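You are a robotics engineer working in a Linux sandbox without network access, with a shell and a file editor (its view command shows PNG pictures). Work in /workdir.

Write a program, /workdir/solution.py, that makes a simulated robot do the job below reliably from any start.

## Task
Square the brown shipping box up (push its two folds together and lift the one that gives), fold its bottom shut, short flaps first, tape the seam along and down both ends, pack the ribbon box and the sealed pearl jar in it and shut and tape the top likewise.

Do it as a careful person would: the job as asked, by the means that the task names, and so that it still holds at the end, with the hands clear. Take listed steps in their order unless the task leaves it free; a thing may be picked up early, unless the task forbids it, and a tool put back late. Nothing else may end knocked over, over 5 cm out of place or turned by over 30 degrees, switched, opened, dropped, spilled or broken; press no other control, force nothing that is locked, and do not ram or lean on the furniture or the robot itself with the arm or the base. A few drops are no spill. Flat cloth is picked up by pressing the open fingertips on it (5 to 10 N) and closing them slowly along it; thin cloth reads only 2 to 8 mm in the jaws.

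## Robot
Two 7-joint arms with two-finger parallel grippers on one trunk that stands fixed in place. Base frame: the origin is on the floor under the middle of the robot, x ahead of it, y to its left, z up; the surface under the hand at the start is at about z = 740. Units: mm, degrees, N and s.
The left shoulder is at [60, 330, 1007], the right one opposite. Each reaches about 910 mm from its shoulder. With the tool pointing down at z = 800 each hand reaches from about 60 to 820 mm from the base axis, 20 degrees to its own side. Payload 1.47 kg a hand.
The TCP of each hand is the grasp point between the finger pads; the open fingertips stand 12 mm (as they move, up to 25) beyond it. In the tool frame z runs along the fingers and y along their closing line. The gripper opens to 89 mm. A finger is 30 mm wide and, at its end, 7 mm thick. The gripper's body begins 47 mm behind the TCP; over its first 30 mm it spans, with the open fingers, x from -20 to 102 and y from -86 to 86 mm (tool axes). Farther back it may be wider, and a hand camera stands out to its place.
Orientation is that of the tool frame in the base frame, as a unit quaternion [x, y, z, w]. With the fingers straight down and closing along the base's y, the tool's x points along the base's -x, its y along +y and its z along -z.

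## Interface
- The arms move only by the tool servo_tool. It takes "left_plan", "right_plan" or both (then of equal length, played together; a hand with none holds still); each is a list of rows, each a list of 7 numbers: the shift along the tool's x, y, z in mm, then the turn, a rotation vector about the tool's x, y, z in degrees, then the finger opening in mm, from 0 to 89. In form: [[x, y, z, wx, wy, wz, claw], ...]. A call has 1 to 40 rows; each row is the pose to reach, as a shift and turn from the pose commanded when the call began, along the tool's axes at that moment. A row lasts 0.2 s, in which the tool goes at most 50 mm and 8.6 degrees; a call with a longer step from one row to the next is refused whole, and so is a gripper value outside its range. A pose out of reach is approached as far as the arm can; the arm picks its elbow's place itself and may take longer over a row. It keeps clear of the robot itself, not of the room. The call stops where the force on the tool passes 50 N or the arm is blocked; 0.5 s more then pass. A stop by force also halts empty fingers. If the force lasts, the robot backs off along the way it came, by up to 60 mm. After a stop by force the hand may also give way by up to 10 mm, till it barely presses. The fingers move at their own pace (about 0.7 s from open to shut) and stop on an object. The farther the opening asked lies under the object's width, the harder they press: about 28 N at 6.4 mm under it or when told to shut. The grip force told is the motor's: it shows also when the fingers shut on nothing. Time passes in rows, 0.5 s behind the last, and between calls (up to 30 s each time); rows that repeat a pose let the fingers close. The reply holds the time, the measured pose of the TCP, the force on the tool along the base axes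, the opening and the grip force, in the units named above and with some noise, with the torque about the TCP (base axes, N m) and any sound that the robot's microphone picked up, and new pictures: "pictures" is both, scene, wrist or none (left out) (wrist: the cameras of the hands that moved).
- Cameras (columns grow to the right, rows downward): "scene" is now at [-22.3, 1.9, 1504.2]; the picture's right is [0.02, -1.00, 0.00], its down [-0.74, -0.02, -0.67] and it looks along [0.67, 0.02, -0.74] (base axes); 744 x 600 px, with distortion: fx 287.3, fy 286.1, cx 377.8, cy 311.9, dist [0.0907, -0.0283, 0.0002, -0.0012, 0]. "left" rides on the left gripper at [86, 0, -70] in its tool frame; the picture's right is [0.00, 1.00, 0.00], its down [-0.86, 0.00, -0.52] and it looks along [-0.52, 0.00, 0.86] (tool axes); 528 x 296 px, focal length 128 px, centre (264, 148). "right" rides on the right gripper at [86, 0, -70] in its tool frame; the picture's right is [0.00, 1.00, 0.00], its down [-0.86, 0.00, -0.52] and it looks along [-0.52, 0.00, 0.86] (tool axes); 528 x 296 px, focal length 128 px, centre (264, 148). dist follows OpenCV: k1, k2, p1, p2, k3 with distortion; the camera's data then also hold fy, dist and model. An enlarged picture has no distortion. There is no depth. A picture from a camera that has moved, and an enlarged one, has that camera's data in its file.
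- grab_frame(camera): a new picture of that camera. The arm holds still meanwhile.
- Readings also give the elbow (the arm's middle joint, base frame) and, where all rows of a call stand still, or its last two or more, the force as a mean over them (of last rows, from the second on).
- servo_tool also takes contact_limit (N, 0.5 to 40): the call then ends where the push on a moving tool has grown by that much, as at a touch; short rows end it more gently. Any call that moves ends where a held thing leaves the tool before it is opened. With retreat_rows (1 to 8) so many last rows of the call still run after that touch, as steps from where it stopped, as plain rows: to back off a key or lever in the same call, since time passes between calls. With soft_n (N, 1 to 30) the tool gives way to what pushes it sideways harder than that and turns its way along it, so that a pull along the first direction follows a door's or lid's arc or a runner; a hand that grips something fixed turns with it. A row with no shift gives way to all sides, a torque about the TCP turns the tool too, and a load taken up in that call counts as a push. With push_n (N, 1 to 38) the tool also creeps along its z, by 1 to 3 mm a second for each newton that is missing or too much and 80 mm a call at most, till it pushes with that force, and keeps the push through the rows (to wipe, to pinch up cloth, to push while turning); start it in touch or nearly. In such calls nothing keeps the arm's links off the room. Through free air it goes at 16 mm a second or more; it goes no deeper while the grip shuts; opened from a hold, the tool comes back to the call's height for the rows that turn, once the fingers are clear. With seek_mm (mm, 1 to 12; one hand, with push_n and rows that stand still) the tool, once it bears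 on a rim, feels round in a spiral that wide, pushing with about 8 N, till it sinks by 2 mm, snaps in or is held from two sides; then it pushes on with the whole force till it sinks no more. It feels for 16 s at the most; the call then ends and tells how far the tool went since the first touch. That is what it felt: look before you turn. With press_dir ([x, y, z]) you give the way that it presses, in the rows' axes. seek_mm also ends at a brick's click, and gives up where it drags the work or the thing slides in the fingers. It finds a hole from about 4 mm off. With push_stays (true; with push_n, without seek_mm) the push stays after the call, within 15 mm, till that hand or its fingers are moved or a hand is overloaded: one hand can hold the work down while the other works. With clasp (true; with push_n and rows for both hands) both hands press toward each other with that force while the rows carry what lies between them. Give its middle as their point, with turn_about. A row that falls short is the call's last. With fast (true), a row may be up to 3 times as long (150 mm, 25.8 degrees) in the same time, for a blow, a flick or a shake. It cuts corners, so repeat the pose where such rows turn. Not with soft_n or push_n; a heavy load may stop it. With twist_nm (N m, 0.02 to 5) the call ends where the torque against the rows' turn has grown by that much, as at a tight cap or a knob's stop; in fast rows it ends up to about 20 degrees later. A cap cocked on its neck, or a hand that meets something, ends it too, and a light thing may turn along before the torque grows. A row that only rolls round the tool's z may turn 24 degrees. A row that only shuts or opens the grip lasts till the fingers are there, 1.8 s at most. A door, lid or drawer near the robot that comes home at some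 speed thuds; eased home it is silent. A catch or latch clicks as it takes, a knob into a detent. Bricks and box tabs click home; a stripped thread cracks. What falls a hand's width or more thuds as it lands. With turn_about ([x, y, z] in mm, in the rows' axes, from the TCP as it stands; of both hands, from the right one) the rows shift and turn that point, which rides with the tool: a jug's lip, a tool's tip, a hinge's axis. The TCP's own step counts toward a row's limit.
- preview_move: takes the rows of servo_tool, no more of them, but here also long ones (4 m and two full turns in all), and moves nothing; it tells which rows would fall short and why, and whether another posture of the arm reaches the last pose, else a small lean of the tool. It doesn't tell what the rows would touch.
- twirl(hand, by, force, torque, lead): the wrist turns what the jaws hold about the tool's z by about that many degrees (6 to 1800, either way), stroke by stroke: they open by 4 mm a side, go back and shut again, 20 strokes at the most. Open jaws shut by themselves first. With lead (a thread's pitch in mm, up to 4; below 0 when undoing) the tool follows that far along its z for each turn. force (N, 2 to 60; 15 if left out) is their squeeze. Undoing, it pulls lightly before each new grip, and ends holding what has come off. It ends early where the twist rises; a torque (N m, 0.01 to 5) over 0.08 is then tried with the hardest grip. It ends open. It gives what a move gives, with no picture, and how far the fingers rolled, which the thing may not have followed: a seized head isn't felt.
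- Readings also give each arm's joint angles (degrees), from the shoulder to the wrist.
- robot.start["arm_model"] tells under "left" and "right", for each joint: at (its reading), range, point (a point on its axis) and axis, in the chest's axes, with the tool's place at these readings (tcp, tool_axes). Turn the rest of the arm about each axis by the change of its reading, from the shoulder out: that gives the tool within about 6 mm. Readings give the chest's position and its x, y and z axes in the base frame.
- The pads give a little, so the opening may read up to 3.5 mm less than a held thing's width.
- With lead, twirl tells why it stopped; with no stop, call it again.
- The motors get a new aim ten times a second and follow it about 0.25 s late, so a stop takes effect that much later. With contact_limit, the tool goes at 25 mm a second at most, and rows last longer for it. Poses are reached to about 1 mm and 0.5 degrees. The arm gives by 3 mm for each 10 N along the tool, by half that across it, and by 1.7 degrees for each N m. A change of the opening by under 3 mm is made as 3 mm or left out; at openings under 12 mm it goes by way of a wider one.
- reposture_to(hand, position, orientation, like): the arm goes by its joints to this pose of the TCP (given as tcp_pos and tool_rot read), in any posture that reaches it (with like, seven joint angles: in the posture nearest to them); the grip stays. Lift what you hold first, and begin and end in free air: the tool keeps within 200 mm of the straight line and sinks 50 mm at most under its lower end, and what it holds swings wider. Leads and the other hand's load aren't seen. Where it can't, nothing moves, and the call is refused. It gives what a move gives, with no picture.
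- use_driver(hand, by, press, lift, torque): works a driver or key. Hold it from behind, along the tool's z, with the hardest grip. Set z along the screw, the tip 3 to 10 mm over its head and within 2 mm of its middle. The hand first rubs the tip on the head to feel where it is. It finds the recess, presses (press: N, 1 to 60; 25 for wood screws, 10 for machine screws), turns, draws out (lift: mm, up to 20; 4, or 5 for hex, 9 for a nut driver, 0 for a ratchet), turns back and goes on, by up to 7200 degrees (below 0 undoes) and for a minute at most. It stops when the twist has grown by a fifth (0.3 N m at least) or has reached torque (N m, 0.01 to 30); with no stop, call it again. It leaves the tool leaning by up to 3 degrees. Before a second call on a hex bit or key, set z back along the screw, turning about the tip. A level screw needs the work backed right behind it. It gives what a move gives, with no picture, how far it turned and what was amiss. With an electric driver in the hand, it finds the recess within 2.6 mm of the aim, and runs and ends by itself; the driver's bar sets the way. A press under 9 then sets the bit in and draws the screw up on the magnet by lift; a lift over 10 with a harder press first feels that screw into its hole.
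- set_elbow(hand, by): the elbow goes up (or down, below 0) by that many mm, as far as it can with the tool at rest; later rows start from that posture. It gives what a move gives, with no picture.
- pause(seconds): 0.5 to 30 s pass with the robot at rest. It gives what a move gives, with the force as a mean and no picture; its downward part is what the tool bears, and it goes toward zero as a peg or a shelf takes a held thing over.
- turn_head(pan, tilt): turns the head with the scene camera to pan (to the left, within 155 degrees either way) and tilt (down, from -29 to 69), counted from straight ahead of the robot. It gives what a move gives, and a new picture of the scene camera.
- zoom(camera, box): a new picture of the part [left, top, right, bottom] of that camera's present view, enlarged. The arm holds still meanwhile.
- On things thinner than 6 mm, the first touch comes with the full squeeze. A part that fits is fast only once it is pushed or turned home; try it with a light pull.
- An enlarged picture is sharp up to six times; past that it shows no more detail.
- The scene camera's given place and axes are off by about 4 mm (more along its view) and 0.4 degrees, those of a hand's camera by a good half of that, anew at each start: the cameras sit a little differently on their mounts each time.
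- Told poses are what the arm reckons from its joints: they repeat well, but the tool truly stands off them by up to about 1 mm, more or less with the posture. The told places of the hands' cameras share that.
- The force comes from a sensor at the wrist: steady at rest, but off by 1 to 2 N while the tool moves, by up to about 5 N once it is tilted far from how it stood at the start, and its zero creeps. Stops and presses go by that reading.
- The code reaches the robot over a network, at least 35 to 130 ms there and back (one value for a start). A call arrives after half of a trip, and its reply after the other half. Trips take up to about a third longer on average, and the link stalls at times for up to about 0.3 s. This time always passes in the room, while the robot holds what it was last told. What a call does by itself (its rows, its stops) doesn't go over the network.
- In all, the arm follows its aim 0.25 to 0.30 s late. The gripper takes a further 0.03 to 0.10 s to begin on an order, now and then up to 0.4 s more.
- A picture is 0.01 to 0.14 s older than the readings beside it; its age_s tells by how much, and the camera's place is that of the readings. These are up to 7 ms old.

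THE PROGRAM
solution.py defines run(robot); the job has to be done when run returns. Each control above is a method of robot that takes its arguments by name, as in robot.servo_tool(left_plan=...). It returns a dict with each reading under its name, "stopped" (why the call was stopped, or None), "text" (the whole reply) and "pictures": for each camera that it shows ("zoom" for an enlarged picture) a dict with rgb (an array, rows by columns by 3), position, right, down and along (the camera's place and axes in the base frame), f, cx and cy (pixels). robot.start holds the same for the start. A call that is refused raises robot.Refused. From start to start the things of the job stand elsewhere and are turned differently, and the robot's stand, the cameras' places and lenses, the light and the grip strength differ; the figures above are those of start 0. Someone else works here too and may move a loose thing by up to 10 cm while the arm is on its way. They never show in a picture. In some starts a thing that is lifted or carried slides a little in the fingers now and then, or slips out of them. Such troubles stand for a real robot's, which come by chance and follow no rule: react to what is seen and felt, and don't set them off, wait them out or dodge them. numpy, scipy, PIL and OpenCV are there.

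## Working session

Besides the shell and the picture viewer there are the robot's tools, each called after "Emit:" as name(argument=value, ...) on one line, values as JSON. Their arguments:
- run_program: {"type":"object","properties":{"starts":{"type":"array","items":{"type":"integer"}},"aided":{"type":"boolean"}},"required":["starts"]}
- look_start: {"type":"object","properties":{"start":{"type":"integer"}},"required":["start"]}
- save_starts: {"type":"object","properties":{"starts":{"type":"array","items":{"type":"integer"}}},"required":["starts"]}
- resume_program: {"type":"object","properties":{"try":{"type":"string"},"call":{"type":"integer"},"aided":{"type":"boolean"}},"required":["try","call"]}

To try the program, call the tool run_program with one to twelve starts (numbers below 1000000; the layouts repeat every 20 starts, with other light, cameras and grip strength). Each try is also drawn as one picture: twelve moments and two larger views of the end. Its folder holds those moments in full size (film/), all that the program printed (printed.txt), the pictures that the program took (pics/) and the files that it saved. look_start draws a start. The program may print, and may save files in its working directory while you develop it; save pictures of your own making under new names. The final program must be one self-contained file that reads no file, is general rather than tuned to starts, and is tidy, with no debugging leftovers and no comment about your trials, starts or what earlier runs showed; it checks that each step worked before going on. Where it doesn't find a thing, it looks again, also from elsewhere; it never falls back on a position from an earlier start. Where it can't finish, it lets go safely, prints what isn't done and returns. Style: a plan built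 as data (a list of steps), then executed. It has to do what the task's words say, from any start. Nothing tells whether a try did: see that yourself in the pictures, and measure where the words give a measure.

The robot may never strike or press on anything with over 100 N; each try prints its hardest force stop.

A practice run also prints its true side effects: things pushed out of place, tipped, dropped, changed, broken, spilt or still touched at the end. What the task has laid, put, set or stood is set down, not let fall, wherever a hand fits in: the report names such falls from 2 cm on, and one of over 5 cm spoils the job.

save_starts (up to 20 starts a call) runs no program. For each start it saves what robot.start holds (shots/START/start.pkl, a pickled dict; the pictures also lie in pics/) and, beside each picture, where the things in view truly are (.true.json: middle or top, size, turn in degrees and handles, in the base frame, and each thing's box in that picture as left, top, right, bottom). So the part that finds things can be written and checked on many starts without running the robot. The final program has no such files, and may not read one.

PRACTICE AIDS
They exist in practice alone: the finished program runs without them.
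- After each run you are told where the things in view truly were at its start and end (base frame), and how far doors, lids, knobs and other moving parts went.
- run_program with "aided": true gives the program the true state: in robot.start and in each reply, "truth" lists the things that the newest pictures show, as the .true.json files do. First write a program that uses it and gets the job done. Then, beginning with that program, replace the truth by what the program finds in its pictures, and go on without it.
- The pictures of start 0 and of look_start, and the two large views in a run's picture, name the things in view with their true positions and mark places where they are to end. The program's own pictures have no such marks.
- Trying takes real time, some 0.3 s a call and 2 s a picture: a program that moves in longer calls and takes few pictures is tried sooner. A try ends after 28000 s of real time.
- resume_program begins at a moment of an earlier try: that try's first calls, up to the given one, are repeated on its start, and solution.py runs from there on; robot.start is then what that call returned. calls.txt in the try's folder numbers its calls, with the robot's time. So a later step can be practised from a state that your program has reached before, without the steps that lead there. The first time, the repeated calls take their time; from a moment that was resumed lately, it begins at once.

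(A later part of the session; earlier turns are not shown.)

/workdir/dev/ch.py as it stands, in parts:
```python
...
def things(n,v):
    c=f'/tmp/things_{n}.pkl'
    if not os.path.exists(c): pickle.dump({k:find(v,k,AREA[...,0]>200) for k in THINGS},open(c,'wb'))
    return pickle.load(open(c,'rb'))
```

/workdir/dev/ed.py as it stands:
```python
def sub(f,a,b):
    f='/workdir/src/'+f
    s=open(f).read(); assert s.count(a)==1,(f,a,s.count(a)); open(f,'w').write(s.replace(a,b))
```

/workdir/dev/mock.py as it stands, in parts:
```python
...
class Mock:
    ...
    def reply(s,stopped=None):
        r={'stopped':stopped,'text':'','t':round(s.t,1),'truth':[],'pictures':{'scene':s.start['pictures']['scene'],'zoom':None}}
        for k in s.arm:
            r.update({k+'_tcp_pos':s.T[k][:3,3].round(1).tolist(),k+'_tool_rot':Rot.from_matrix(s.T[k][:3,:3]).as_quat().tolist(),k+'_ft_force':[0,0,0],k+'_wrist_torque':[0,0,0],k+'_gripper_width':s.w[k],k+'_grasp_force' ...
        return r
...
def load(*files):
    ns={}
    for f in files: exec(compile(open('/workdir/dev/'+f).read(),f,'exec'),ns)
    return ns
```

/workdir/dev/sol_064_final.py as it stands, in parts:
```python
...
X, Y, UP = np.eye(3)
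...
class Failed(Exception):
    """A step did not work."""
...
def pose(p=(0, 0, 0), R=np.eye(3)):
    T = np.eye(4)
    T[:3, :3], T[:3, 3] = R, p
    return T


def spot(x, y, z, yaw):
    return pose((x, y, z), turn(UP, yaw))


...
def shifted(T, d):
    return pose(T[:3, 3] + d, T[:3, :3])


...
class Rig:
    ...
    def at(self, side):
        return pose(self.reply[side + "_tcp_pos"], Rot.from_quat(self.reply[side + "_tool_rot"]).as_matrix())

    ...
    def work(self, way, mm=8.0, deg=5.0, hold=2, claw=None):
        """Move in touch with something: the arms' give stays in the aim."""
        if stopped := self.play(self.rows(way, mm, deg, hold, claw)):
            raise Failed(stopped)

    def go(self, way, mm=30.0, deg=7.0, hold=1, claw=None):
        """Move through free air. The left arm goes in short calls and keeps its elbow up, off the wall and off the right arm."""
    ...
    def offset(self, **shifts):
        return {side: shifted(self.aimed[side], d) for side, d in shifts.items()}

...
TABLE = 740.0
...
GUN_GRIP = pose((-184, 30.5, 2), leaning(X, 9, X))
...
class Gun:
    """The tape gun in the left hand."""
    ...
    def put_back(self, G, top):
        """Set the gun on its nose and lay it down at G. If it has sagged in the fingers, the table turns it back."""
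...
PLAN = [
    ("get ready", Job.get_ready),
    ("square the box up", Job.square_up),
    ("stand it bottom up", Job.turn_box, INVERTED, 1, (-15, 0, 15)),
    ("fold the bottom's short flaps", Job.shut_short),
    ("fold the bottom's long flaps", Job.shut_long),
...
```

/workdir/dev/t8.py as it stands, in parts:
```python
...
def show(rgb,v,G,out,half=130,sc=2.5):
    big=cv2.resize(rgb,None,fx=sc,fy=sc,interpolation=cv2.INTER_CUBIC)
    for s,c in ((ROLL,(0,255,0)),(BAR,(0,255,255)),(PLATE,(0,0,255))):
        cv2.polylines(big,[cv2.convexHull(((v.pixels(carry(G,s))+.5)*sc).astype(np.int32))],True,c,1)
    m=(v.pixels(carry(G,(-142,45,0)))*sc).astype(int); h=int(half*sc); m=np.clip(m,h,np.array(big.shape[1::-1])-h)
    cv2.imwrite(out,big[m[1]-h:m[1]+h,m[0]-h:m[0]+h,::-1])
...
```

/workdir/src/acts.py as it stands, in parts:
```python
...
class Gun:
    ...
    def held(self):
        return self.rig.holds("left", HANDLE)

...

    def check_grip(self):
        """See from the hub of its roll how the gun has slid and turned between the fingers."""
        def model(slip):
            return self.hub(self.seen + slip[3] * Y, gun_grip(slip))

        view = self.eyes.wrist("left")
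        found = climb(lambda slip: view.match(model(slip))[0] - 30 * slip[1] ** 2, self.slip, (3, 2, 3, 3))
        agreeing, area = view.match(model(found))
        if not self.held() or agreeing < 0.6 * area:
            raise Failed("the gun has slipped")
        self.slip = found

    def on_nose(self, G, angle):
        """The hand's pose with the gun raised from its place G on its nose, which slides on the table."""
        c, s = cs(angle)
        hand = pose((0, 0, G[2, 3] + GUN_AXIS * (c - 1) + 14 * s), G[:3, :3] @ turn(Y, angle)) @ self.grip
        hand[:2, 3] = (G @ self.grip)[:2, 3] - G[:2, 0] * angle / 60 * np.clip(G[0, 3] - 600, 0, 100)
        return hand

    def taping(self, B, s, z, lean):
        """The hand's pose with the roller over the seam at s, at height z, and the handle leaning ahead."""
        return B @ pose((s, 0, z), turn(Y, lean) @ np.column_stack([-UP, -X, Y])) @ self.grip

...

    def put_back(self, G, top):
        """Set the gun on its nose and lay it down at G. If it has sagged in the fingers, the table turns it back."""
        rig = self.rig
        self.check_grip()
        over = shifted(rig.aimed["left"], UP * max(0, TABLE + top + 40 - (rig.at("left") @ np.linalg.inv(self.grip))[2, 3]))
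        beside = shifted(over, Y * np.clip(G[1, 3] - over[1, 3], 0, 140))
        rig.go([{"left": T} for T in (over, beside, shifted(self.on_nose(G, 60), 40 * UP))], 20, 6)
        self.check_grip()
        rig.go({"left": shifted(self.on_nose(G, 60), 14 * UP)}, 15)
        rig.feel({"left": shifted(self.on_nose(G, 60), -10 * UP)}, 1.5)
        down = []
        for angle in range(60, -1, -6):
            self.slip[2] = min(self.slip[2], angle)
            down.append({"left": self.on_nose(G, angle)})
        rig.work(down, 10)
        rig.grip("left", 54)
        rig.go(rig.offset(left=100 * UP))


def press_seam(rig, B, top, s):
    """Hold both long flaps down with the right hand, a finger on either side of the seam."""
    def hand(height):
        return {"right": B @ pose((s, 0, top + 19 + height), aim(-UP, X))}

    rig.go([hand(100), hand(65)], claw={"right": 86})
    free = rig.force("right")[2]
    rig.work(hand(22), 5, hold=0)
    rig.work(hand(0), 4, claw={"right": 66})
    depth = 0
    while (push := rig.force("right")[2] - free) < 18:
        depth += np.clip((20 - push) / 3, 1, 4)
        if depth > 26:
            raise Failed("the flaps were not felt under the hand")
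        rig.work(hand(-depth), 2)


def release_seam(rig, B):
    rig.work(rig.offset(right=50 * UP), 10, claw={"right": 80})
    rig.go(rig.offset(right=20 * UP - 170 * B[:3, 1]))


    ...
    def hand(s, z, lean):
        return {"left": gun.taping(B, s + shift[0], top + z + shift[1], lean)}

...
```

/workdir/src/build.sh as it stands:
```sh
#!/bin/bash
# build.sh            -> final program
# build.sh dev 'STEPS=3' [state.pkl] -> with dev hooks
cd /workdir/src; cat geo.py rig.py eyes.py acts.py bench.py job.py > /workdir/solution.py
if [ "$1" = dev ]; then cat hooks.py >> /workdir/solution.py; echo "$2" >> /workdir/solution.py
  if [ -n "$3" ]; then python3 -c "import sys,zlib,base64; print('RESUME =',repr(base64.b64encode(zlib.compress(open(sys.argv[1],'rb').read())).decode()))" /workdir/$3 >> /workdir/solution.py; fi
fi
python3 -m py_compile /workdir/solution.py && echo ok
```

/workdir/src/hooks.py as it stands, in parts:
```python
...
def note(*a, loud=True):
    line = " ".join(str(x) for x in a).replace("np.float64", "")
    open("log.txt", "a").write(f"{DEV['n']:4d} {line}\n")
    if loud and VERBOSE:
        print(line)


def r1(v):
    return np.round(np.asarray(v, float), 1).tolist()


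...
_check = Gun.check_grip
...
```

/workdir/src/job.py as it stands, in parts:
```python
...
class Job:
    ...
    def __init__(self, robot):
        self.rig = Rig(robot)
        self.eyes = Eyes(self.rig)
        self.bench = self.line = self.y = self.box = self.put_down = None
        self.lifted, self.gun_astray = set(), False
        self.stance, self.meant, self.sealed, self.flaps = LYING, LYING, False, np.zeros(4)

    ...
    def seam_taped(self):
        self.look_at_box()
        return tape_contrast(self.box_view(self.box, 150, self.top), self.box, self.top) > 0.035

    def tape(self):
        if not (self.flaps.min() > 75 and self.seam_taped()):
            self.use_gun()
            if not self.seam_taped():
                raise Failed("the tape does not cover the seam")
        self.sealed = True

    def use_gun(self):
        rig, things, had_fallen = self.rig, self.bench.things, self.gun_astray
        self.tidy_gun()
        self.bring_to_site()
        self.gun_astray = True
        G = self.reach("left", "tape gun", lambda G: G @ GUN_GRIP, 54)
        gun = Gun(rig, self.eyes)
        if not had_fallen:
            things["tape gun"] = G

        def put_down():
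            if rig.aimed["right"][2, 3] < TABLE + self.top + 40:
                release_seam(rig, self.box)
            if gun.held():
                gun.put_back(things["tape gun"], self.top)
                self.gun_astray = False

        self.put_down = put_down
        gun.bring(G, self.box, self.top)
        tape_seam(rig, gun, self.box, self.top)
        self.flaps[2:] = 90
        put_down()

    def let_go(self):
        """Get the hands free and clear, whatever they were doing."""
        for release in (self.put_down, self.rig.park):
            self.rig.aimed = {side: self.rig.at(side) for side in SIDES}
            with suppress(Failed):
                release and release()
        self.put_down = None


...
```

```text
truly, at the start (base frame, mm): ribbon box middle [594.0, -193.0, 764.0], turned -73.0 degrees; brown shipping box inside top [436.0, 177.0, 813.0], turned -119.0 degrees; sealed pearl jar middle [391.0, -135.0, 771.0], turned -81.0 degrees; brown shipping box back top flap middle [500.0, -18.0, 751.0], turned to 0.0 degrees (shut 90.0, open 0.0); brown shipping box left bottom flap middle [417.0, 222.0, 748.0], turned to 0.0 degrees (shut 90.0, open 0.0); brown shipping box front bottom flap middle [399.0, 198.0, 742.0], turned to 0.0 degrees (shut 90.0, open 0.0); brown shipping box back wall middle [416.0, 29.0, 751.0], turned to 178.0 degrees (shut 90.0, open 0.0); brown shipping box left wall middle [498.0, 177.0, 748.0], turned to 2.0 degrees (shut 90.0, open 0.0); brown shipping box back bottom flap middle [332.0, 75.0, 751.0], turned to 0.0 degrees (shut 90.0, open 0.0); red tape gun middle [544.0, 378.0, 769.0], turned -4.0 degrees; brown shipping box left top flap middle [579.0, 133.0, 748.0], turned to 0.0 degrees (shut 90.0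, open 0.0); brown shipping box front top flap middle [568.0, 104.0, 742.0], turned to 0.0 degrees (shut 90.0, open 0.0); leaflet middle [822.0, 37.0, 873.0], turned -86.0 degrees
truly, at the end (base frame, mm): brown shipping box middle [447.0, 172.0, 802.0], turned 0.0 degrees; yarn peg middle [445.0, -465.0, 789.0], turned 90.0 degrees; yarn peg middle [495.0, -465.0, 789.0], turned 90.0 degrees; brown shipping box front top flap middle [447.0, 136.0, 863.0], turned to 90.3 degrees (shut 90.0, open 0.0); red tape gun middle [519.0, 372.0, 769.0], turned -9.0 degrees; yarn peg middle [545.0, -465.0, 789.0], turned 90.0 degrees; swift spindle middle [465.0, -517.0, 790.0], turned 90.0 degrees; brown shipping box left top flap middle [384.0, 102.0, 859.0], turned to 90.3 degrees (shut 90.0, open 0.0); yarn peg middle [595.0, -465.0, 789.0], turned 90.0 degrees; brown shipping box right top flap middle [517.0, 99.0, 858.0], turned to 91.6 degrees (shut 90.0, open 0.0); bearing ring middle [525.0, -517.0, 768.0], turned 90.0 degrees; peg block middle [520.0, -492.0, 752.0], turned -90.0 degrees; brown shipping box back top flap middle [454.0, 64.0, 863.0], turned to 90.4 degrees (shut 90.0, open 0.0); brown shipping box left wall middle [349.0, 100.0, 802.0], turned to 87.2 degrees (shut 90.0, open 0.0)
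truly, parts that move: brown shipping box back top flap turns from 90 (shut) to 0 (open) degrees: 0 at the start, -109.6 to 90.4 on the way, 90.4 at the end; brown shipping box left bottom flap turns from 90 (shut) to 0 (open) degrees: 0 at the start, 0 to 168.5 on the way, 89.7 at the end; brown shipping box front bottom flap turns from 90 (shut) to 0 (open) degrees: 0 at the start, 0 to 90.6 on the way, 90 at the end; brown shipping box back wall turns from 90 (shut) to 0 (open) degrees: 178 at the start, 45 to 178 on the way, 92.8 at the end; brown shipping box left wall turns from 90 (shut) to 0 (open) degrees: 2 at the start, 2 to 135 on the way, 87.2 at the end; brown shipping box back bottom flap turns from 90 (shut) to 0 (open) degrees: 0 at the start, 0 to 90.6 on the way, 90 at the end; brown shipping box left top flap turns from 90 (shut) to 0 (open) degrees: 0 at the start, 0 to 163.4 on the way, 90.3 at the end; brown shipping box front top flap turns from 90 (shut) to 0 (open) degrees: 0 at the start, -107.6 to 90.4 on the way, 90.3 at the end
tape the top: the gun has slid in the fingers
tape the top: the gun has slid in the fingers
The box is packed and taped.

start 150: the program ran to its end; ended at 851 s after 471 calls; force stops 0; side effects: none; picture: runs/064_start150/film.png
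truly, at the start (base frame, mm): ribbon box middle [571.0, -130.0, 764.0], turned 31.0 degrees; brown shipping box inside top [418.0, 187.0, 813.0], turned -100.0 degrees; sealed pearl jar middle [446.0, -151.0, 771.0], turned 6.0 degrees; brown shipping box back top flap middle [541.0, 22.0, 751.0], turned to 0.0 degrees (shut 90.0, open 0.0); brown shipping box left bottom flap middle [386.0, 223.0, 748.0], turned to 0.0 degrees (shut 90.0, open 0.0); brown shipping box back wall middle [447.0, 39.0, 751.0], turned to 178.0 degrees (shut 90.0, open 0.0); brown shipping box front bottom flap middle [377.0, 194.0, 742.0], turned to 0.0 degrees (shut 90.0, open 0.0); brown shipping box left wall middle [477.0, 207.0, 748.0], turned to 2.0 degrees (shut 90.0, open 0.0); brown shipping box back bottom flap middle [352.0, 56.0, 751.0], turned to 0.0 degrees (shut 90.0, open 0.0); yarn peg middle [495.0, -365.0, 789.0], turned 90.0 degrees; leaflet middle [773.0, 71.0, 873.0], turned -93.0 degrees; yarn peg middle [545.0, -365.0, 789.0], turned 90.0 degrees; yarn peg middle [445.0, -365.0, 789.0], turned 90.0 degrees; brown shipping box left top flap middle [568.0, 190.0, 748.0], turned to 0.0 degrees (shut 90.0, open 0.0); yarn peg middle [595.0, -365.0, 789.0], turned 90.0 degrees; brown shipping box front top flap middle [566.0, 160.0, 742.0], turned to 0.0 degrees (shut 90.0, open 0.0)
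truly, at the end (base frame, mm): brown shipping box middle [443.0, 197.0, 802.0], turned -1.0 degrees; yarn peg middle [445.0, -365.0, 789.0], turned 90.0 degrees; yarn peg middle [495.0, -365.0, 789.0], turned 90.0 degrees; brown shipping box front top flap middle [442.0, 161.0, 863.0], turned to 90.3 degrees (shut 90.0, open 0.0); swift spindle middle [465.0, -417.0, 790.0], turned 90.0 degrees; yarn peg middle [545.0, -365.0, 789.0], turned 90.0 degrees; brown shipping box left top flap middle [379.0, 128.0, 859.0], turned to 90.5 degrees (shut 90.0, open 0.0); red tape gun middle [498.0, 486.0, 769.0], turned -5.0 degrees; bearing ring middle [525.0, -417.0, 768.0], turned 90.0 degrees; yarn peg middle [595.0, -365.0, 789.0], turned 90.0 degrees; peg block middle [520.0, -392.0, 752.0], turned -90.0 degrees; brown shipping box right top flap middle [511.0, 122.0, 858.0], turned to 92.0 degrees (shut 90.0, open 0.0); brown shipping box back top flap middle [447.0, 89.0, 863.0], turned to 90.4 degrees (shut 90.0, open 0.0); bearing ring middle [585.0, -417.0, 768.0], turned 90.0 degrees; brown shipping box left wall middle [343.0, 127.0, 802.0], turned to 87.2 degrees (shut 90.0, open 0.0); upper foot middle [500.0, -515.0, 753.0], turned -2.0 degrees
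truly, parts that move: brown shipping box back top flap turns from 90 (shut) to 0 (open) degrees: 0 at the start, -106.1 to 90.4 on the way, 90.4 at the end; brown shipping box left bottom flap turns from 90 (shut) to 0 (open) degrees: 0 at the start, 0 to 168.2 on the way, 89.7 at the end; brown shipping box back wall turns from 90 (shut) to 0 (open) degrees: 178 at the start, 45 to 178 on the way, 92.8 at the end; brown shipping box front bottom flap turns from 90 (shut) to 0 (open) degrees: 0 at the start, 0 to 90.5 on the way, 90 at the end; brown shipping box left wall turns from 90 (shut) to 0 (open) degrees: 2 at the start, 2 to 135 on the way, 87.2 at the end; brown shipping box back bottom flap turns from 90 (shut) to 0 (open) degrees: 0 at the start, 0 to 90.6 on the way, 90 at the end; brown shipping box left top flap turns from 90 (shut) to 0 (open) degrees: 0 at the start, 0 to 163.9 on the way, 90.5 at the end; brown shipping box front top flap turns from 90 (shut) to 0 (open) degrees: 0 at the start, -110.2 to 90.4 on the way, 90.3 at the end
The box is packed and taped.

start 151: the program ran to its end; ended at 862 s after 468 calls; force stops 0; side effects: none; picture: runs/064_start151/film.png
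truly, at the start (base frame, mm): ribbon box middle [557.0, -146.0, 764.0], turned 115.0 degrees; brown shipping box inside top [473.0, 194.0, 813.0], turned -127.0 degrees; sealed pearl jar middle [410.0, -176.0, 771.0], turned -151.0 degrees; brown shipping box back top flap middle [509.0, -9.0, 751.0], turned to 0.0 degrees (shut 90.0, open 0.0); brown shipping box left bottom flap middle [461.0, 240.0, 748.0], turned to 0.0 degrees (shut 90.0, open 0.0); brown shipping box front bottom flap middle [440.0, 219.0, 742.0], turned to 0.0 degrees (shut 90.0, open 0.0); brown shipping box right wall middle [414.0, 25.0, 744.0], turned to 2.0 degrees (shut 90.0, open 0.0); brown shipping box back wall middle [432.0, 49.0, 751.0], turned to 178.0 degrees (shut 90.0, open 0.0); brown shipping box back bottom flap middle [355.0, 107.0, 751.0], turned to 0.0 degrees (shut 90.0, open 0.0); brown shipping box left wall middle [535.0, 185.0, 748.0], turned to 2.0 degrees (shut 90.0, open 0.0); brown shipping box right bottom flap middle [340.0, 81.0, 744.0], turned to -0.0 degrees (shut 90.0, open 0.0); brown shipping box left top flap middle [609.0, 129.0, 748.0], turned to 0.0 degrees (shut 90.0, open 0.0); red tape gun middle [465.0, 435.0, 769.0], turned -12.0 degrees; yarn peg middle [445.0, -415.0, 789.0], turned 90.0 degrees; yarn peg middle [495.0, -415.0, 789.0], turned 90.0 degrees; brown shipping box front top flap middle [594.0, 102.0, 742.0], turned to 0.0 degrees (shut 90.0, open 0.0)
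truly, at the end (base frame, mm): brown shipping box middle [446.0, 177.0, 802.0], turned -2.0 degrees; yarn peg middle [395.0, -415.0, 789.0], turned 90.0 degrees; yarn peg middle [445.0, -415.0, 789.0], turned 90.0 degrees; yarn peg middle [495.0, -415.0, 789.0], turned 90.0 degrees; swift spindle middle [415.0, -467.0, 790.0], turned 90.0 degrees; brown shipping box front top flap middle [445.0, 142.0, 863.0], turned to 90.3 degrees (shut 90.0, open 0.0); red tape gun middle [467.0, 428.0, 769.0], turned -13.0 degrees; yarn peg middle [545.0, -415.0, 789.0], turned 90.0 degrees; bearing ring middle [475.0, -467.0, 768.0], turned 90.0 degrees; brown shipping box left top flap middle [381.0, 109.0, 859.0], turned to 90.2 degrees (shut 90.0, open 0.0); peg block middle [470.0, -443.0, 752.0], turned -90.0 degrees; bearing ring middle [535.0, -467.0, 768.0], turned 90.0 degrees; brown shipping box right top flap middle [513.0, 102.0, 859.0], turned to 90.8 degrees (shut 90.0, open 0.0); brown shipping box back top flap middle [449.0, 69.0, 863.0], turned to 90.4 degrees (shut 90.0, open 0.0); brown shipping box left wall middle [345.0, 108.0, 802.0], turned to 87.2 degrees (shut 90.0, open 0.0); upper foot middle [450.0, -565.0, 753.0], turned -2.0 degrees
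truly, parts that move: brown shipping box back top flap turns from 90 (shut) to 0 (open) degrees: 0 at the start, -107.2 to 90.4 on the way, 90.4 at the end; brown shipping box left bottom flap turns from 90 (shut) to 0 (open) degrees: 0 at the start, 0 to 169.3 on the way, 89.7 at the end; brown shipping box front bottom flap turns from 90 (shut) to 0 (open) degrees: 0 at the start, 0 to 90.6 on the way, 90 at the end; brown shipping box right wall turns from 90 (shut) to 0 (open) degrees: 2 at the start, 2 to 135 on the way, 87.2 at the end; brown shipping box back wall turns from 90 (shut) to 0 (open) degrees: 178 at the start, 45 to 178 on the way, 92.8 at the end; brown shipping box back bottom flap turns from 90 (shut) to 0 (open) degrees: 0 at the start, 0 to 90.6 on the way, 90 at the end; brown shipping box left wall turns from 90 (shut) to 0 (open) degrees: 2 at the start, 2 to 135 on the way, 87.2 at the end; brown shipping box right bottom flap turns from 90 (shut) to 0 (open) degrees: -0 at the start, -0 to 165.4 on the way, 89.7 at the end
The box is packed and taped.
```

```bash
cd /workdir; cat dev/seq.py; tail -45 runs/064_start147/calls.txt | cut -c1-220; ls runs/064_start147/pics | tail -12
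```

```text
import sys
for run in sys.argv[1:]:
    out=[];k=0
    for l in open(f'/workdir/runs/{run}/calls.txt'):
        n,t,_,name=l.split()[:4]
        c={'servo_tool':'.','grab_frame':'G','zoom':'Z','turn_head':'H','reposture_to':'R','set_elbow':'e'}.get(name,'?')
        out.append(c)
    s=''.join(out)
    print(run)
    for i in range(0,len(s),100): print(f'{i+1:4d}',' '.join(s[j:j+10] for j in range(i,min(i+100,len(s)),10)))
454 819.9 s servo_tool
455 821.3 s servo_tool
456 822.8 s servo_tool
457 824.2 s servo_tool
458 825.6 s servo_tool
459 827.0 s servo_tool
460 828.4 s servo_tool
461 829.6 s servo_tool
462 834.5 s servo_tool
463 835.9 s servo_tool
464 837.3 s servo_tool
465 838.6 s servo_tool
466 839.9 s servo_tool
467 841.9 s servo_tool
468 843.7 s servo_tool
469 845.7 s servo_tool
470 847.7 s servo_tool
471 851.2 s servo_tool
472 855.5 s servo_tool
473 856.7 s servo_tool
474 856.7 s grab_frame
475 861.4 s servo_tool
476 866.0 s servo_tool
477 867.4 s servo_tool
478 869.8 s servo_tool
479 872.2 s servo_tool
480 874.4 s servo_tool
481 875.8 s servo_tool
482 877.2 s servo_tool
483 878.3 s servo_tool
484 880.3 s servo_tool
485 882.3 s servo_tool
486 882.4 s grab_frame
487 884.2 s servo_tool
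488 886.0 s servo_tool
489 887.2 s servo_tool
490 888.0 s servo_tool
491 889.0 s servo_tool
492 890.0 s servo_tool
493 891.4 s servo_tool
494 892.6 s servo_tool
495 893.5 s servo_tool
496 895.0 s servo_tool
497 895.9 s servo_tool
498 900.1 s servo_tool
478_left.json
478_left.png
491_left.json
491_left.png
492_zoom.json
492_zoom.png
495_left.json
495_left.png
527_left.json
527_left.png
540_left.json
540_left.png
```

View /workdir/runs/064_start147/film.png

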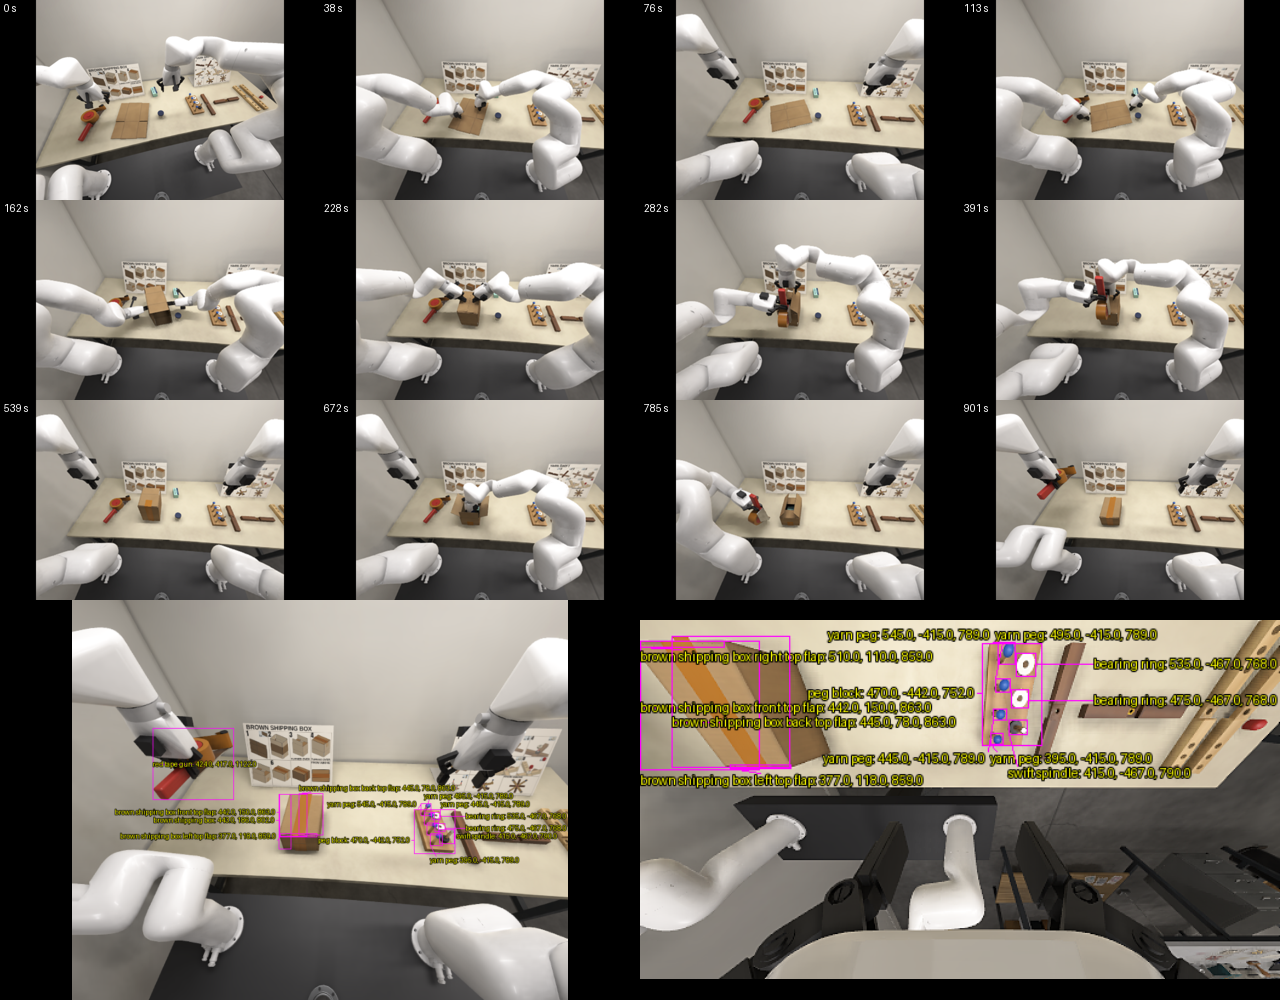

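```bash
cd /workdir && cat src/exp.sh src/tail.py; cat > src/x7.py <<'EOF'
def exp(job):
    rig = job.rig; rig.claw = {"left": 0, "right": 80}
    B, top = spot(444, 114, 740, -2), 128
    gun = Gun.__new__(Gun); gun.rig, gun.eyes, gun.slip, gun.weights = rig, job.eyes, np.zeros(4), {}
    gun.check_grip = lambda: None
    G = spot(486, 460, 769, -16) @ pose((142, -50.5, 0))
    note("joints", r1(rig.reply["left_joint angles"]), r1(rig.at("left")[:3, 3]), r1((np.linalg.inv(B) @ rig.at("left") @ np.linalg.inv(GUN_GRIP))[:3, 3]))
    job.put_down = None
    gun.put_back(G, top)
PLAN[:] = [("exp", exp)]
TRIES = 1
EOF
src/build.sh dev "$(cat src/x7.py)"; python3 dev/seq.py 064_start147 064_start146 064_start143
```

```text
#!/bin/bash
# exp.sh file.py : final code + experiment's own run()
cd /workdir/src; cat geo.py rig.py eyes.py acts.py bench.py job.py "$1" > /workdir/solution.py; python3 -m py_compile /workdir/solution.py && echo ok


def run(robot):
    try:
        main(robot)
    except Exception as e:
        import traceback
        print("FAILED", repr(e)[:200], [(f.name, f.lineno) for f in traceback.extract_tb(e.__traceback__)][1:])
ok
064_start147
   1 .eRRHZ...Z ..Z..Z...Z .......RZ. ..Z....... Z...Z..... ..ZZ...Z.. .......... ZZ..e.eZ.. .......... RZZ.....Z.
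 101 .........Z ...Z...... .ZZ..G.G.. G.G....e.. ...e.GZ..G .......G.. ....G..... ..ZZ..G.G. .G.G...... ....GZ..G.
 201 .......... .......... .......... G......... .......... .......... .......G.. ...G...... .ZZZ...Z.. ..........
 301 .RZZ...Z.. .......... .RRZZ...Z. ......ZZZ. G.G...Z... ...G..ZZ.G .G...Z.... ..G..Z.... .Z........ ..Z...Z...
 401 ...Z...Z.. .....ZZ..G .G..G.G... .e......GZ ..G....... .......... .......... ...G...... .....G.... ........
064_start146
   1 .RRHZ...Z. .Z..Z...Z. ......ZZ.. .Z........ ....ZZ..e. Z......... ...RZZ.... .Z........ ..Z..Z.... ...ZZ..G.G
 101 ..G.G..... ....e.GZ.. G......... .G..e....G .......ZZ. .G.G..G.G. .........G Z..G...... .......... ..........
 201 .....G.... .......... .......... .........G .....G.... ...ZZZ...Z .......... ...RRZZ... Z......... ....RRZZ..
 301 .Z.......Z ZZ.G.G...Z ......G..Z Z.G.G..... Z.G..Z.G.G ...Z...... G..RZ..... Z......... .Z..Z..... .Z..Z.....
 401 ..ZZ..G.G. .G.G...... ....GZ..G. .......... .......... .......... ..G....... .......... .......... .........G
 501 .....G.... ...ZZ
064_start143
   1 .eRRHZ...Z ..Z..Z...Z .......Z.. .Z.......R ZZ...Z.... ........ZZ ..Z....... ......Z.e. e.eZ...... ......RZZ.
 101 ....Z..... .....Z..Z. ......ZZ.. G.G..G.G.. ..e......G Z..G...... .......... .......... ..G....... ..........
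 201 .......... .......G.. ...G...... .ZZZ...Z.. .......... .RZZ...Z.. .......... .RRZZ...Z. ......ZZZ. G.G.....Z.
 301 G..Z.G.G.. .Z......G. .RZZ.G.G.. .Z......G. .Z.....Z.. ........Z. .Z......Z. .Z.......Z Z..G.G..G. G....e....
 401 ..GZ..G... .......... .......... .....G.... .G.......Z Z..G.G..G. G......... .GZ..G.... .......... ..........
 501 ....G..... .......... .......... .........G .....G.... ...ZZ
```

Emit:
resume_program(try="064_start147", call=486)

```text
start 147: the program ran to its end; ended at 894 s after 9 calls; force stops 0; side effects: tape gun is still touched; picture: runs/065_start147/film.png
truly, at the start (base frame, mm): brown shipping box middle [378.0, 149.0, 742.0], turned -12.0 degrees; ribbon box middle [707.0, -98.0, 764.0], turned 5.0 degrees; brown shipping box inside top [366.0, 95.0, 813.0], turned -12.0 degrees; sealed pearl jar middle [415.0, -107.0, 771.0], turned 12.0 degrees; brown shipping box front top flap middle [398.0, 243.0, 742.0], turned to 0.0 degrees (shut 90.0, open 0.0); brown shipping box back top flap middle [535.0, 214.0, 751.0], turned to 0.0 degrees (shut 90.0, open 0.0); brown shipping box left top flap middle [368.0, 245.0, 748.0], turned to 0.0 degrees (shut 90.0, open 0.0); red tape gun middle [486.0, 460.0, 769.0], turned -16.0 degrees; brown shipping box back wall middle [515.0, 120.0, 751.0], turned to 178.0 degrees (shut 90.0, open 0.0); brown shipping box left wall middle [348.0, 155.0, 748.0], turned to 2.0 degrees (shut 90.0, open 0.0); brown shipping box left bottom flap middle [329.0, 65.0, 748.0], turned to 0.0 degrees (shut 90.0, open 0.0); brown shipping box front bottom flap middle [358.0, 55.0, 742.0], turned to 0.0 degrees (shut 90.0, open 0.0); brown shipping box back bottom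 flap middle [494.0, 25.0, 751.0], turned to 0.0 degrees (shut 90.0, open 0.0); yarn peg middle [445.0, -415.0, 789.0], turned 90.0 degrees; yarn peg middle [395.0, -415.0, 789.0], turned 90.0 degrees; yarn peg middle [495.0, -415.0, 789.0], turned 90.0 degrees
truly, at the end (base frame, mm): brown shipping box middle [443.0, 186.0, 802.0], turned -2.0 degrees; red tape gun middle [527.0, 314.0, 1022.0], turned 137.0 degrees; brown shipping box back top flap middle [445.0, 78.0, 863.0], turned to 90.4 degrees (shut 90.0, open 0.0); brown shipping box front top flap middle [442.0, 150.0, 863.0], turned to 90.3 degrees (shut 90.0, open 0.0); brown shipping box right top flap middle [510.0, 110.0, 859.0], turned to 91.0 degrees (shut 90.0, open 0.0); brown shipping box left top flap middle [377.0, 118.0, 859.0], turned to 90.2 degrees (shut 90.0, open 0.0); brown shipping box back wall middle [444.0, 42.0, 802.0], turned to 92.8 degrees (shut 90.0, open 0.0); brown shipping box right wall middle [545.0, 110.0, 802.0], turned to 87.2 degrees (shut 90.0, open 0.0); brown shipping box left wall middle [342.0, 118.0, 802.0], turned to 87.2 degrees (shut 90.0, open 0.0); leaflet middle [795.0, 215.0, 873.0], turned -88.0 degrees; yarn peg middle [395.0, -415.0, 789.0], turned 90.0 degrees; yarn peg middle [445.0, -415.0, 789.0], turned 90.0 degrees; yarn peg middle [495.0, -415.0, 789.0], turned 90.0 degrees
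truly, parts that move: brown shipping box front top flap turns from 90 (shut) to 0 (open) degrees: 0 at the start, -106.3 to 90.4 on the way, 90.3 at the end; brown shipping box back top flap turns from 90 (shut) to 0 (open) degrees: 0 at the start, -111.4 to 90.4 on the way, 90.4 at the end; brown shipping box left top flap turns from 90 (shut) to 0 (open) degrees: 0 at the start, 0 to 164.8 on the way, 90.2 at the end; brown shipping box back wall turns from 90 (shut) to 0 (open) degrees: 178 at the start, 45 to 178 on the way, 92.8 at the end; brown shipping box left wall turns from 90 (shut) to 0 (open) degrees: 2 at the start, 2 to 135 on the way, 87.2 at the end; brown shipping box left bottom flap turns from 90 (shut) to 0 (open) degrees: 0 at the start, 0 to 168.2 on the way, 89.7 at the end; brown shipping box front bottom flap turns from 90 (shut) to 0 (open) degrees: 0 at the start, 0 to 90.4 on the way, 90 at the end; brown shipping box back bottom flap turns from 90 (shut) to 0 (open) degrees: 0 at the start, 0 to 90.4 on the way, 90 at the end
exp: the left hand fell short of its place
Not done: exp
```

```bash
cd /workdir && cut -c1-220 runs/065_start147/log.txt; cat dev/mock.py | head -70; python3 - <<'EOF'
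import pickle
s=pickle.load(open('/workdir/shots/0/start.pkl','rb'))
print([j['range'] for j in s['arm_model']['left']['joints']] if 'joints' in s['arm_model']['left'] else s['arm_model']['left'].keys())
EOF
```

```text
   0 == 0 exp t=882
   0 joints [6.3, 44.0, -14.1, 77.1, 86.9, 103.2, 111.0] [658.0, 107.6, 1014.2] [85.6, -1.0, 139.0]
   1     put_back:803 l[658, 187, 1043] F[-1.6, -0.1, -3.1] w22.0    heard: snap | [-2, 44, -15, 73, 84, 111, 113, 'e', 300, 350, 1183]
   2     put_back:803 l[628, 276, 1033] F[-1.9, 0.4, -2.7] w22.0  E=407   | [-14, 61, -11, 46, 80, 132, 108, 'e', 331, 408, 1103]
   3     put_back:803 l[608, 292, 1026] F[-1.7, 0.3, -2.7] w22.0  E=427   | [-18, 76, -6, 21, 81, 140, 113, 'e', 341, 427, 1029]
   4     put_back:803 l[604, 293, 1027] F[-1.7, 0.2, -2.8] w22.0  E=427   | [-18, 76, -6, 22, 80, 140, 112, 'e', 341, 427, 1030]
   5     put_back:803 l[580, 293, 1030] F[-1.5, 0.3, -3.0] w22.0  E=427   | [-14, 77, -29, 19, 102, 150, 107, 'e', 341, 427, 1028]
   6     put_back:803 l[565, 288, 1035] F[-1.6, 0.4, -2.8] w22.0  E=419   | [-12, 76, -30, 20, 100, 154, 101, 'e', 342, 419, 1035]
   6 !! FAILED the left hand fell short of its place [('exp', 1607), ('put_back', 803), ('go', 188)]
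   7     park:208 l[564, 288, 1050] F[-1.7, 0.6, -3.1] w22.0 r[379, -56, 1051] F[-0.4, -0.8, 0.6] w79.9  E=421   | [-12, 76, -34, 19, 106, 154, 104, 'e', 341, 422, 1038] [23, -12, 16, 116, 3, 76, 40, 'e', 43, -322, 1304]
   8     park:210 l[557, 292, 1054] F[-1.7, 0.6, -2.8] w22.0 r[379, -73, 1056] F[-0.1, -0.5, 1.2] w79.9  E=424   | [-12, 75, -39, 18, 110, 156, 102, 'e', 340, 424, 1043] [23, -14, 14, 117, 3, 77, 38, 'e', 34, -327, 1304]
"""Kinematic stand-in for the robot: follows rows by min-norm IK and records postures."""
import numpy as np, pickle
from scipy.spatial.transform import Rotation as Rot
def segdist(a,b,c,d):
    P=a+np.linspace(0,1,8)[:,None]*(b-a); Q=c+np.linspace(0,1,8)[:,None]*(d-c)
    return np.linalg.norm(P[:,None]-Q[None],axis=2).min()
class Mock:
    class Refused(Exception): pass
    def __init__(s, ns, n=0):
        s.ns=ns; s.start=pickle.load(open(f'/workdir/shots/{n}/start.pkl','rb'))
        s.arm={k:ns['Arm'](s.start,k) for k in ('left','right')}
        s.q={k:np.array(s.start[k+'_joint angles'],float) for k in s.arm}
        s.w={k:88.8 for k in s.arm}; s.T={k:s.arm[k].chain(s.q[k])[0] for k in s.arm}
        s.reset(); s.t=0
    def reset(s): s.hist={k:[] for k in s.arm}; s.near=1e9; s.fail=[]
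    def note(s):
        P={}
        for k in s.arm:
            T,p,a=s.arm[k].chain(s.q[k]); P[k]=[p[0],p[2],p[3],p[4],p[6],T[:3,3]-80*T[:3,2]]
            s.hist[k].append(np.r_[s.q[k],p[3],p[4],p[6]])
        s.near=min(s.near,*[segdist(a,b,c,d) for a,b in zip(P['left'][2:],P['left'][3:]) for c,d in zip(P['right'][2:],P['right'][3:])])
    def report(s,tag):
        print(f'== {tag}: arms {s.near:.0f}', s.fail[:2] or '')
        for k in s.arm:
            H=np.array(s.hist[k])
            if len(H) and np.ptp(H[:,:7],axis=0).max()>1:
                print('  ',k[0],' '.join(f'{a:.0f}..{b:.0f}' for a,b in zip(H[:,:7].min(0),H[:,:7].max(0))),f'| elbow z>{H[:,9].min():.0f} |y|<{np.abs(H[:,8]).max():.0f} wrist |y|<{np.abs(H[:,[11,14]]).max():.0f} z>{min(H[:,12].min(),H[:,15].min()):.0f} x {H[:,10].min():.0f}..{H[:,10].max():.0f}')
        s.reset()
    def reply(s,stopped=None):
        r={'stopped':stopped,'text':'','t':round(s.t,1),'truth':[],'pictures':{'scene':s.start['pictures']['scene'],'zoom':None}}
        for k in s.arm:
            r.update({k+'_tcp_pos':s.T[k][:3,3].round(1).tolist(),k+'_tool_rot':Rot.from_matrix(s.T[k][:3,:3]).as_quat().tolist(),k+'_ft_force':[0,0,0],k+'_wrist_torque':[0,0,0],k+'_gripper_width':s.w[k],k+'_grasp_force':0,k+'_joint angles':s.q[k].tolist(),k+'_elbow':s.arm[k].chain(s.q[k])[1][3].tolist()})
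        return r
    def servo_tool(s,left_plan=None,right_plan=None,**kw):
        plans={k:p for k,p in (('left',left_plan),('right',right_plan)) if p}
        T0=dict(s.T); n=len(next(iter(plans.values())))
        if 'contact_limit' in kw: n=max(1,int(n*.7))
        for i in range(n):
            for k,p in plans.items():
                T=T0[k]@s.ns['pose'](p[i][:3],Rot.from_rotvec(p[i][3:6],degrees=True).as_matrix())
                q=s.arm[k].solve(T,s.q[k],60)
                if q is None: s.fail.append((k,T[:3,3].round().tolist()))
                else: s.q[k]=q
                s.T[k]=T; s.w[k]=p[i][6]
            s.note(); s.t+=.2
        return s.reply('the force on the tool changed' if 'contact_limit' in kw else None)
    def reposture_to(s,hand,position,orientation,like=None):
        T=s.ns['pose'](position,Rot.from_quat(orientation).as_matrix())
        q=s.arm[hand].solve(T,like if like is not None else s.q[hand],200)
        if q is None: s.fail.append((hand,'repost'))
        else: s.q[hand]=q
        s.T[hand]=T; s.note(); return s.reply()
    def __getattr__(s,name):
        return lambda **kw: s.reply()
def load(*files):
    ns={}
    for f in files: exec(compile(open('/workdir/dev/'+f).read(),f,'exec'),ns)
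    return ns
dict_keys(['at', 'range', 'point', 'axis', 'slides', 'tcp', 'tool_axes'])
```

```bash
cd /workdir && cat dev/ends.py; python3 dev/ends.py 064
```

```text
import sys,glob,cv2,numpy as np
ims=[]
for d in sorted(glob.glob(f'/workdir/runs/{sys.argv[1]}_start*')):
    z=sorted(glob.glob(d+'/pics/*_zoom.png')); r=sorted(glob.glob(d+'/pics/*_right.png'))
    a=cv2.resize(cv2.imread(z[-1]),(300,243)); b=cv2.imread(r[-1])[40:230,147:381]; b=cv2.resize(b,(300,243))
    cv2.putText(a,d.split('start')[-1],(4,22),0,0.8,(0,0,255),2); ims.append(np.vstack([a,b]))
ims+=[ims[0]*0]*(-len(ims)%6)
cv2.imwrite('/workdir/pics/ends.png',np.vstack([np.hstack(ims[i:i+6]) for i in range(0,len(ims),6)]))
```

View /workdir/pics/ends.png

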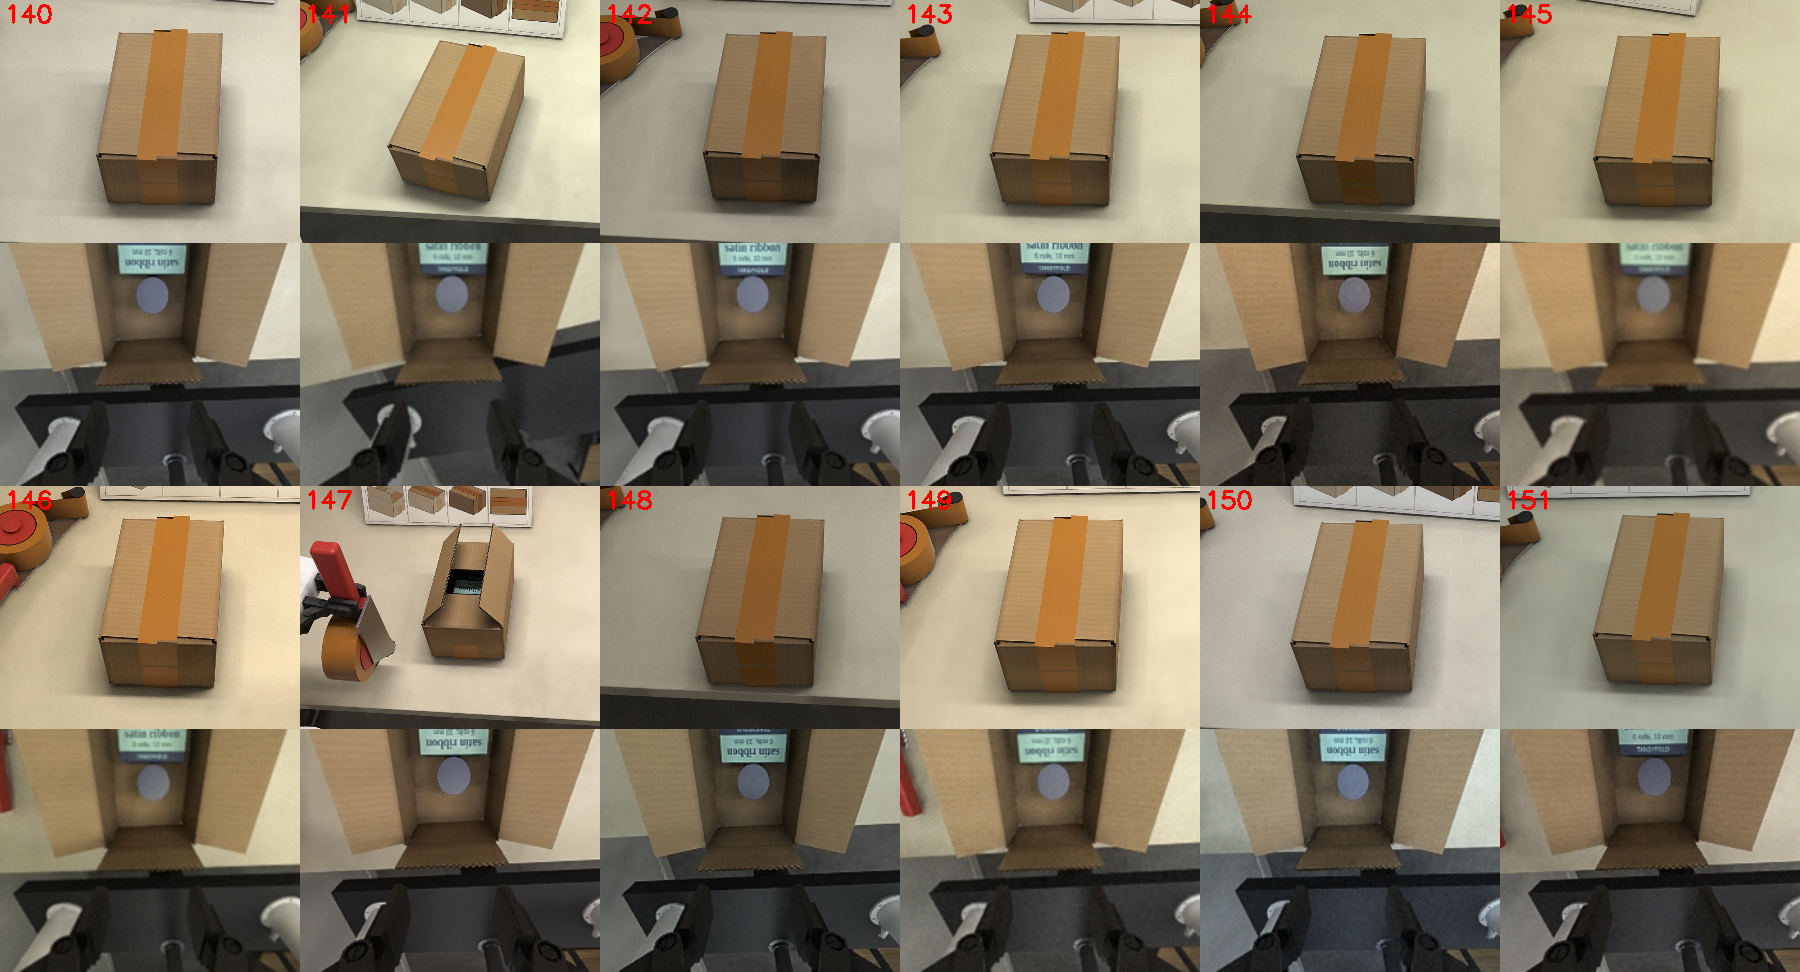

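```bash
cd /workdir && cat > /tmp/e4.py <<'EOF'
from ed import sub
sub("acts.py", '''    def put_back(self, G, top):
        """Set the gun on its nose and lay it down at G. If it has sagged in the fingers, the table turns it back."""
        rig = self.rig
        self.check_grip()
        over = shifted(rig.aimed["left"], UP * max(0, TABLE + top + 40 - (rig.at("left") @ np.linalg.inv(self.grip))[2, 3]))
        beside = shifted(over, Y * np.clip(G[1, 3] - over[1, 3], 0, 140))
        rig.go([{"left": T} for T in (over, beside, shifted(self.on_nose(G, 60), 40 * UP))], 20, 6)
        self.check_grip()
''', '''    def put_back(self, G, B, top):
        """Take the gun off over the box's middle, set it on its nose and lay it down at G. If it has sagged, the table turns it back."""
        rig = self.rig
        self.check_grip(0)
        _, aside, height = (np.linalg.inv(B) @ rig.at("left") @ np.linalg.inv(self.grip))[:3, 3]
        way = [shifted(self.taping(B, 20, top + 60, 5), y * B[:3, 1]) for y in (min(aside, 130), 130)]
        way = [shifted(rig.aimed["left"], UP * max(0, top + 45 - height)), *way, shifted(self.on_nose(G, 60), 40 * UP)]
        rig.go([{"left": T} for T in way], 22, 6)
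        self.check_grip(0)
''')
sub("acts.py", '''    def check_grip(self):
        """See from the hub of its roll how the gun has slid and turned between the fingers."""
''', '''    def check_grip(self, least=0.6):
        """See from the hub of its roll how the gun has slid and turned between the fingers; that share of the hub has to show."""
''')
sub("acts.py", '''        if not self.held() or agreeing < 0.6 * area:
            raise Failed("the gun has slipped")
        self.slip = found
''', '''        share = max(agreeing, 0) / max(area, 1)
        if not self.held() or share < least:
            raise Failed("the gun has slipped")
        if share > 0.5:
            self.slip = found
''')
sub("acts.py", '''def press_seam(rig, B, top, s):
''', '''def bear(rig, way, mm, **options):
    """Move the hand on the flaps. The robot may take them for a held thing that leaves the fingers, and stop: then go on."""
    try:
        rig.work(way, mm, **options)
    except Failed as trouble:
        if "held thing" not in str(trouble):
            raise
        rig.work(way, mm, **options)


def press_seam(rig, B, top, s):
''')
sub("acts.py", '''    rig.work(hand(0), 4, claw={"right": 66})
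''', '''    bear(rig, hand(0), 4, claw={"right": 66})
''')
sub("acts.py", '''        rig.work(hand(-depth), 2)
''', '''        bear(rig, hand(-depth), 2)
''')
sub("acts.py", '''    rig.work(rig.offset(right=50 * UP), 10, claw={"right": 80})
''', '''    bear(rig, rig.offset(right=50 * UP), 10, claw={"right": 80})
''')
sub("acts.py", '''    release_seam(rig, B)
    rig.go(hand(40, 60, 5))
''', '''    release_seam(rig, B)
''')
sub("job.py", '''gun.put_back(things["tape gun"], self.top)''', '''gun.put_back(things["tape gun"], self.box, self.top)''')
sub("job.py", '''        if not (self.flaps.min() > 75 and self.seam_taped()):
            self.use_gun()
            if not self.seam_taped():
                raise Failed("the tape does not cover the seam")
        self.sealed = True
''', '''        if self.stance not in self.strips:
            self.use_gun()
        if not self.seam_taped():
            self.strips.remove(self.stance)
            raise Failed("the tape does not cover the seam")
        self.sealed = True
''')
sub("job.py", '''        self.flaps[2:] = 90
        put_down()
''', '''        self.strips.add(self.stance)
        self.flaps[2:] = 90
        put_down()
''')
sub("job.py", '''        self.lifted, self.gun_astray = set(), False
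''', '''        self.lifted, self.strips, self.gun_astray = set(), set(), False
''')
sub("job.py", '''        for release in (self.put_down, self.rig.park):
''', '''        for release in (self.put_down, self.rig.park) * 2:
''')
sub("hooks.py", '''def check_grip(self):
    try:
        _check(self)
''', '''def check_grip(self, *a):
    try:
        _check(self, *a)
''')
EOF
dev/py /tmp/e4.py; sed -i 's/gun.check_grip = lambda: None/gun.check_grip = lambda *a: None/; s/gun.put_back(G, top)/gun.put_back(G, B, top)/' src/x7.py; src/build.sh dev "$(cat src/x7.py)"
```

```text
ok
```

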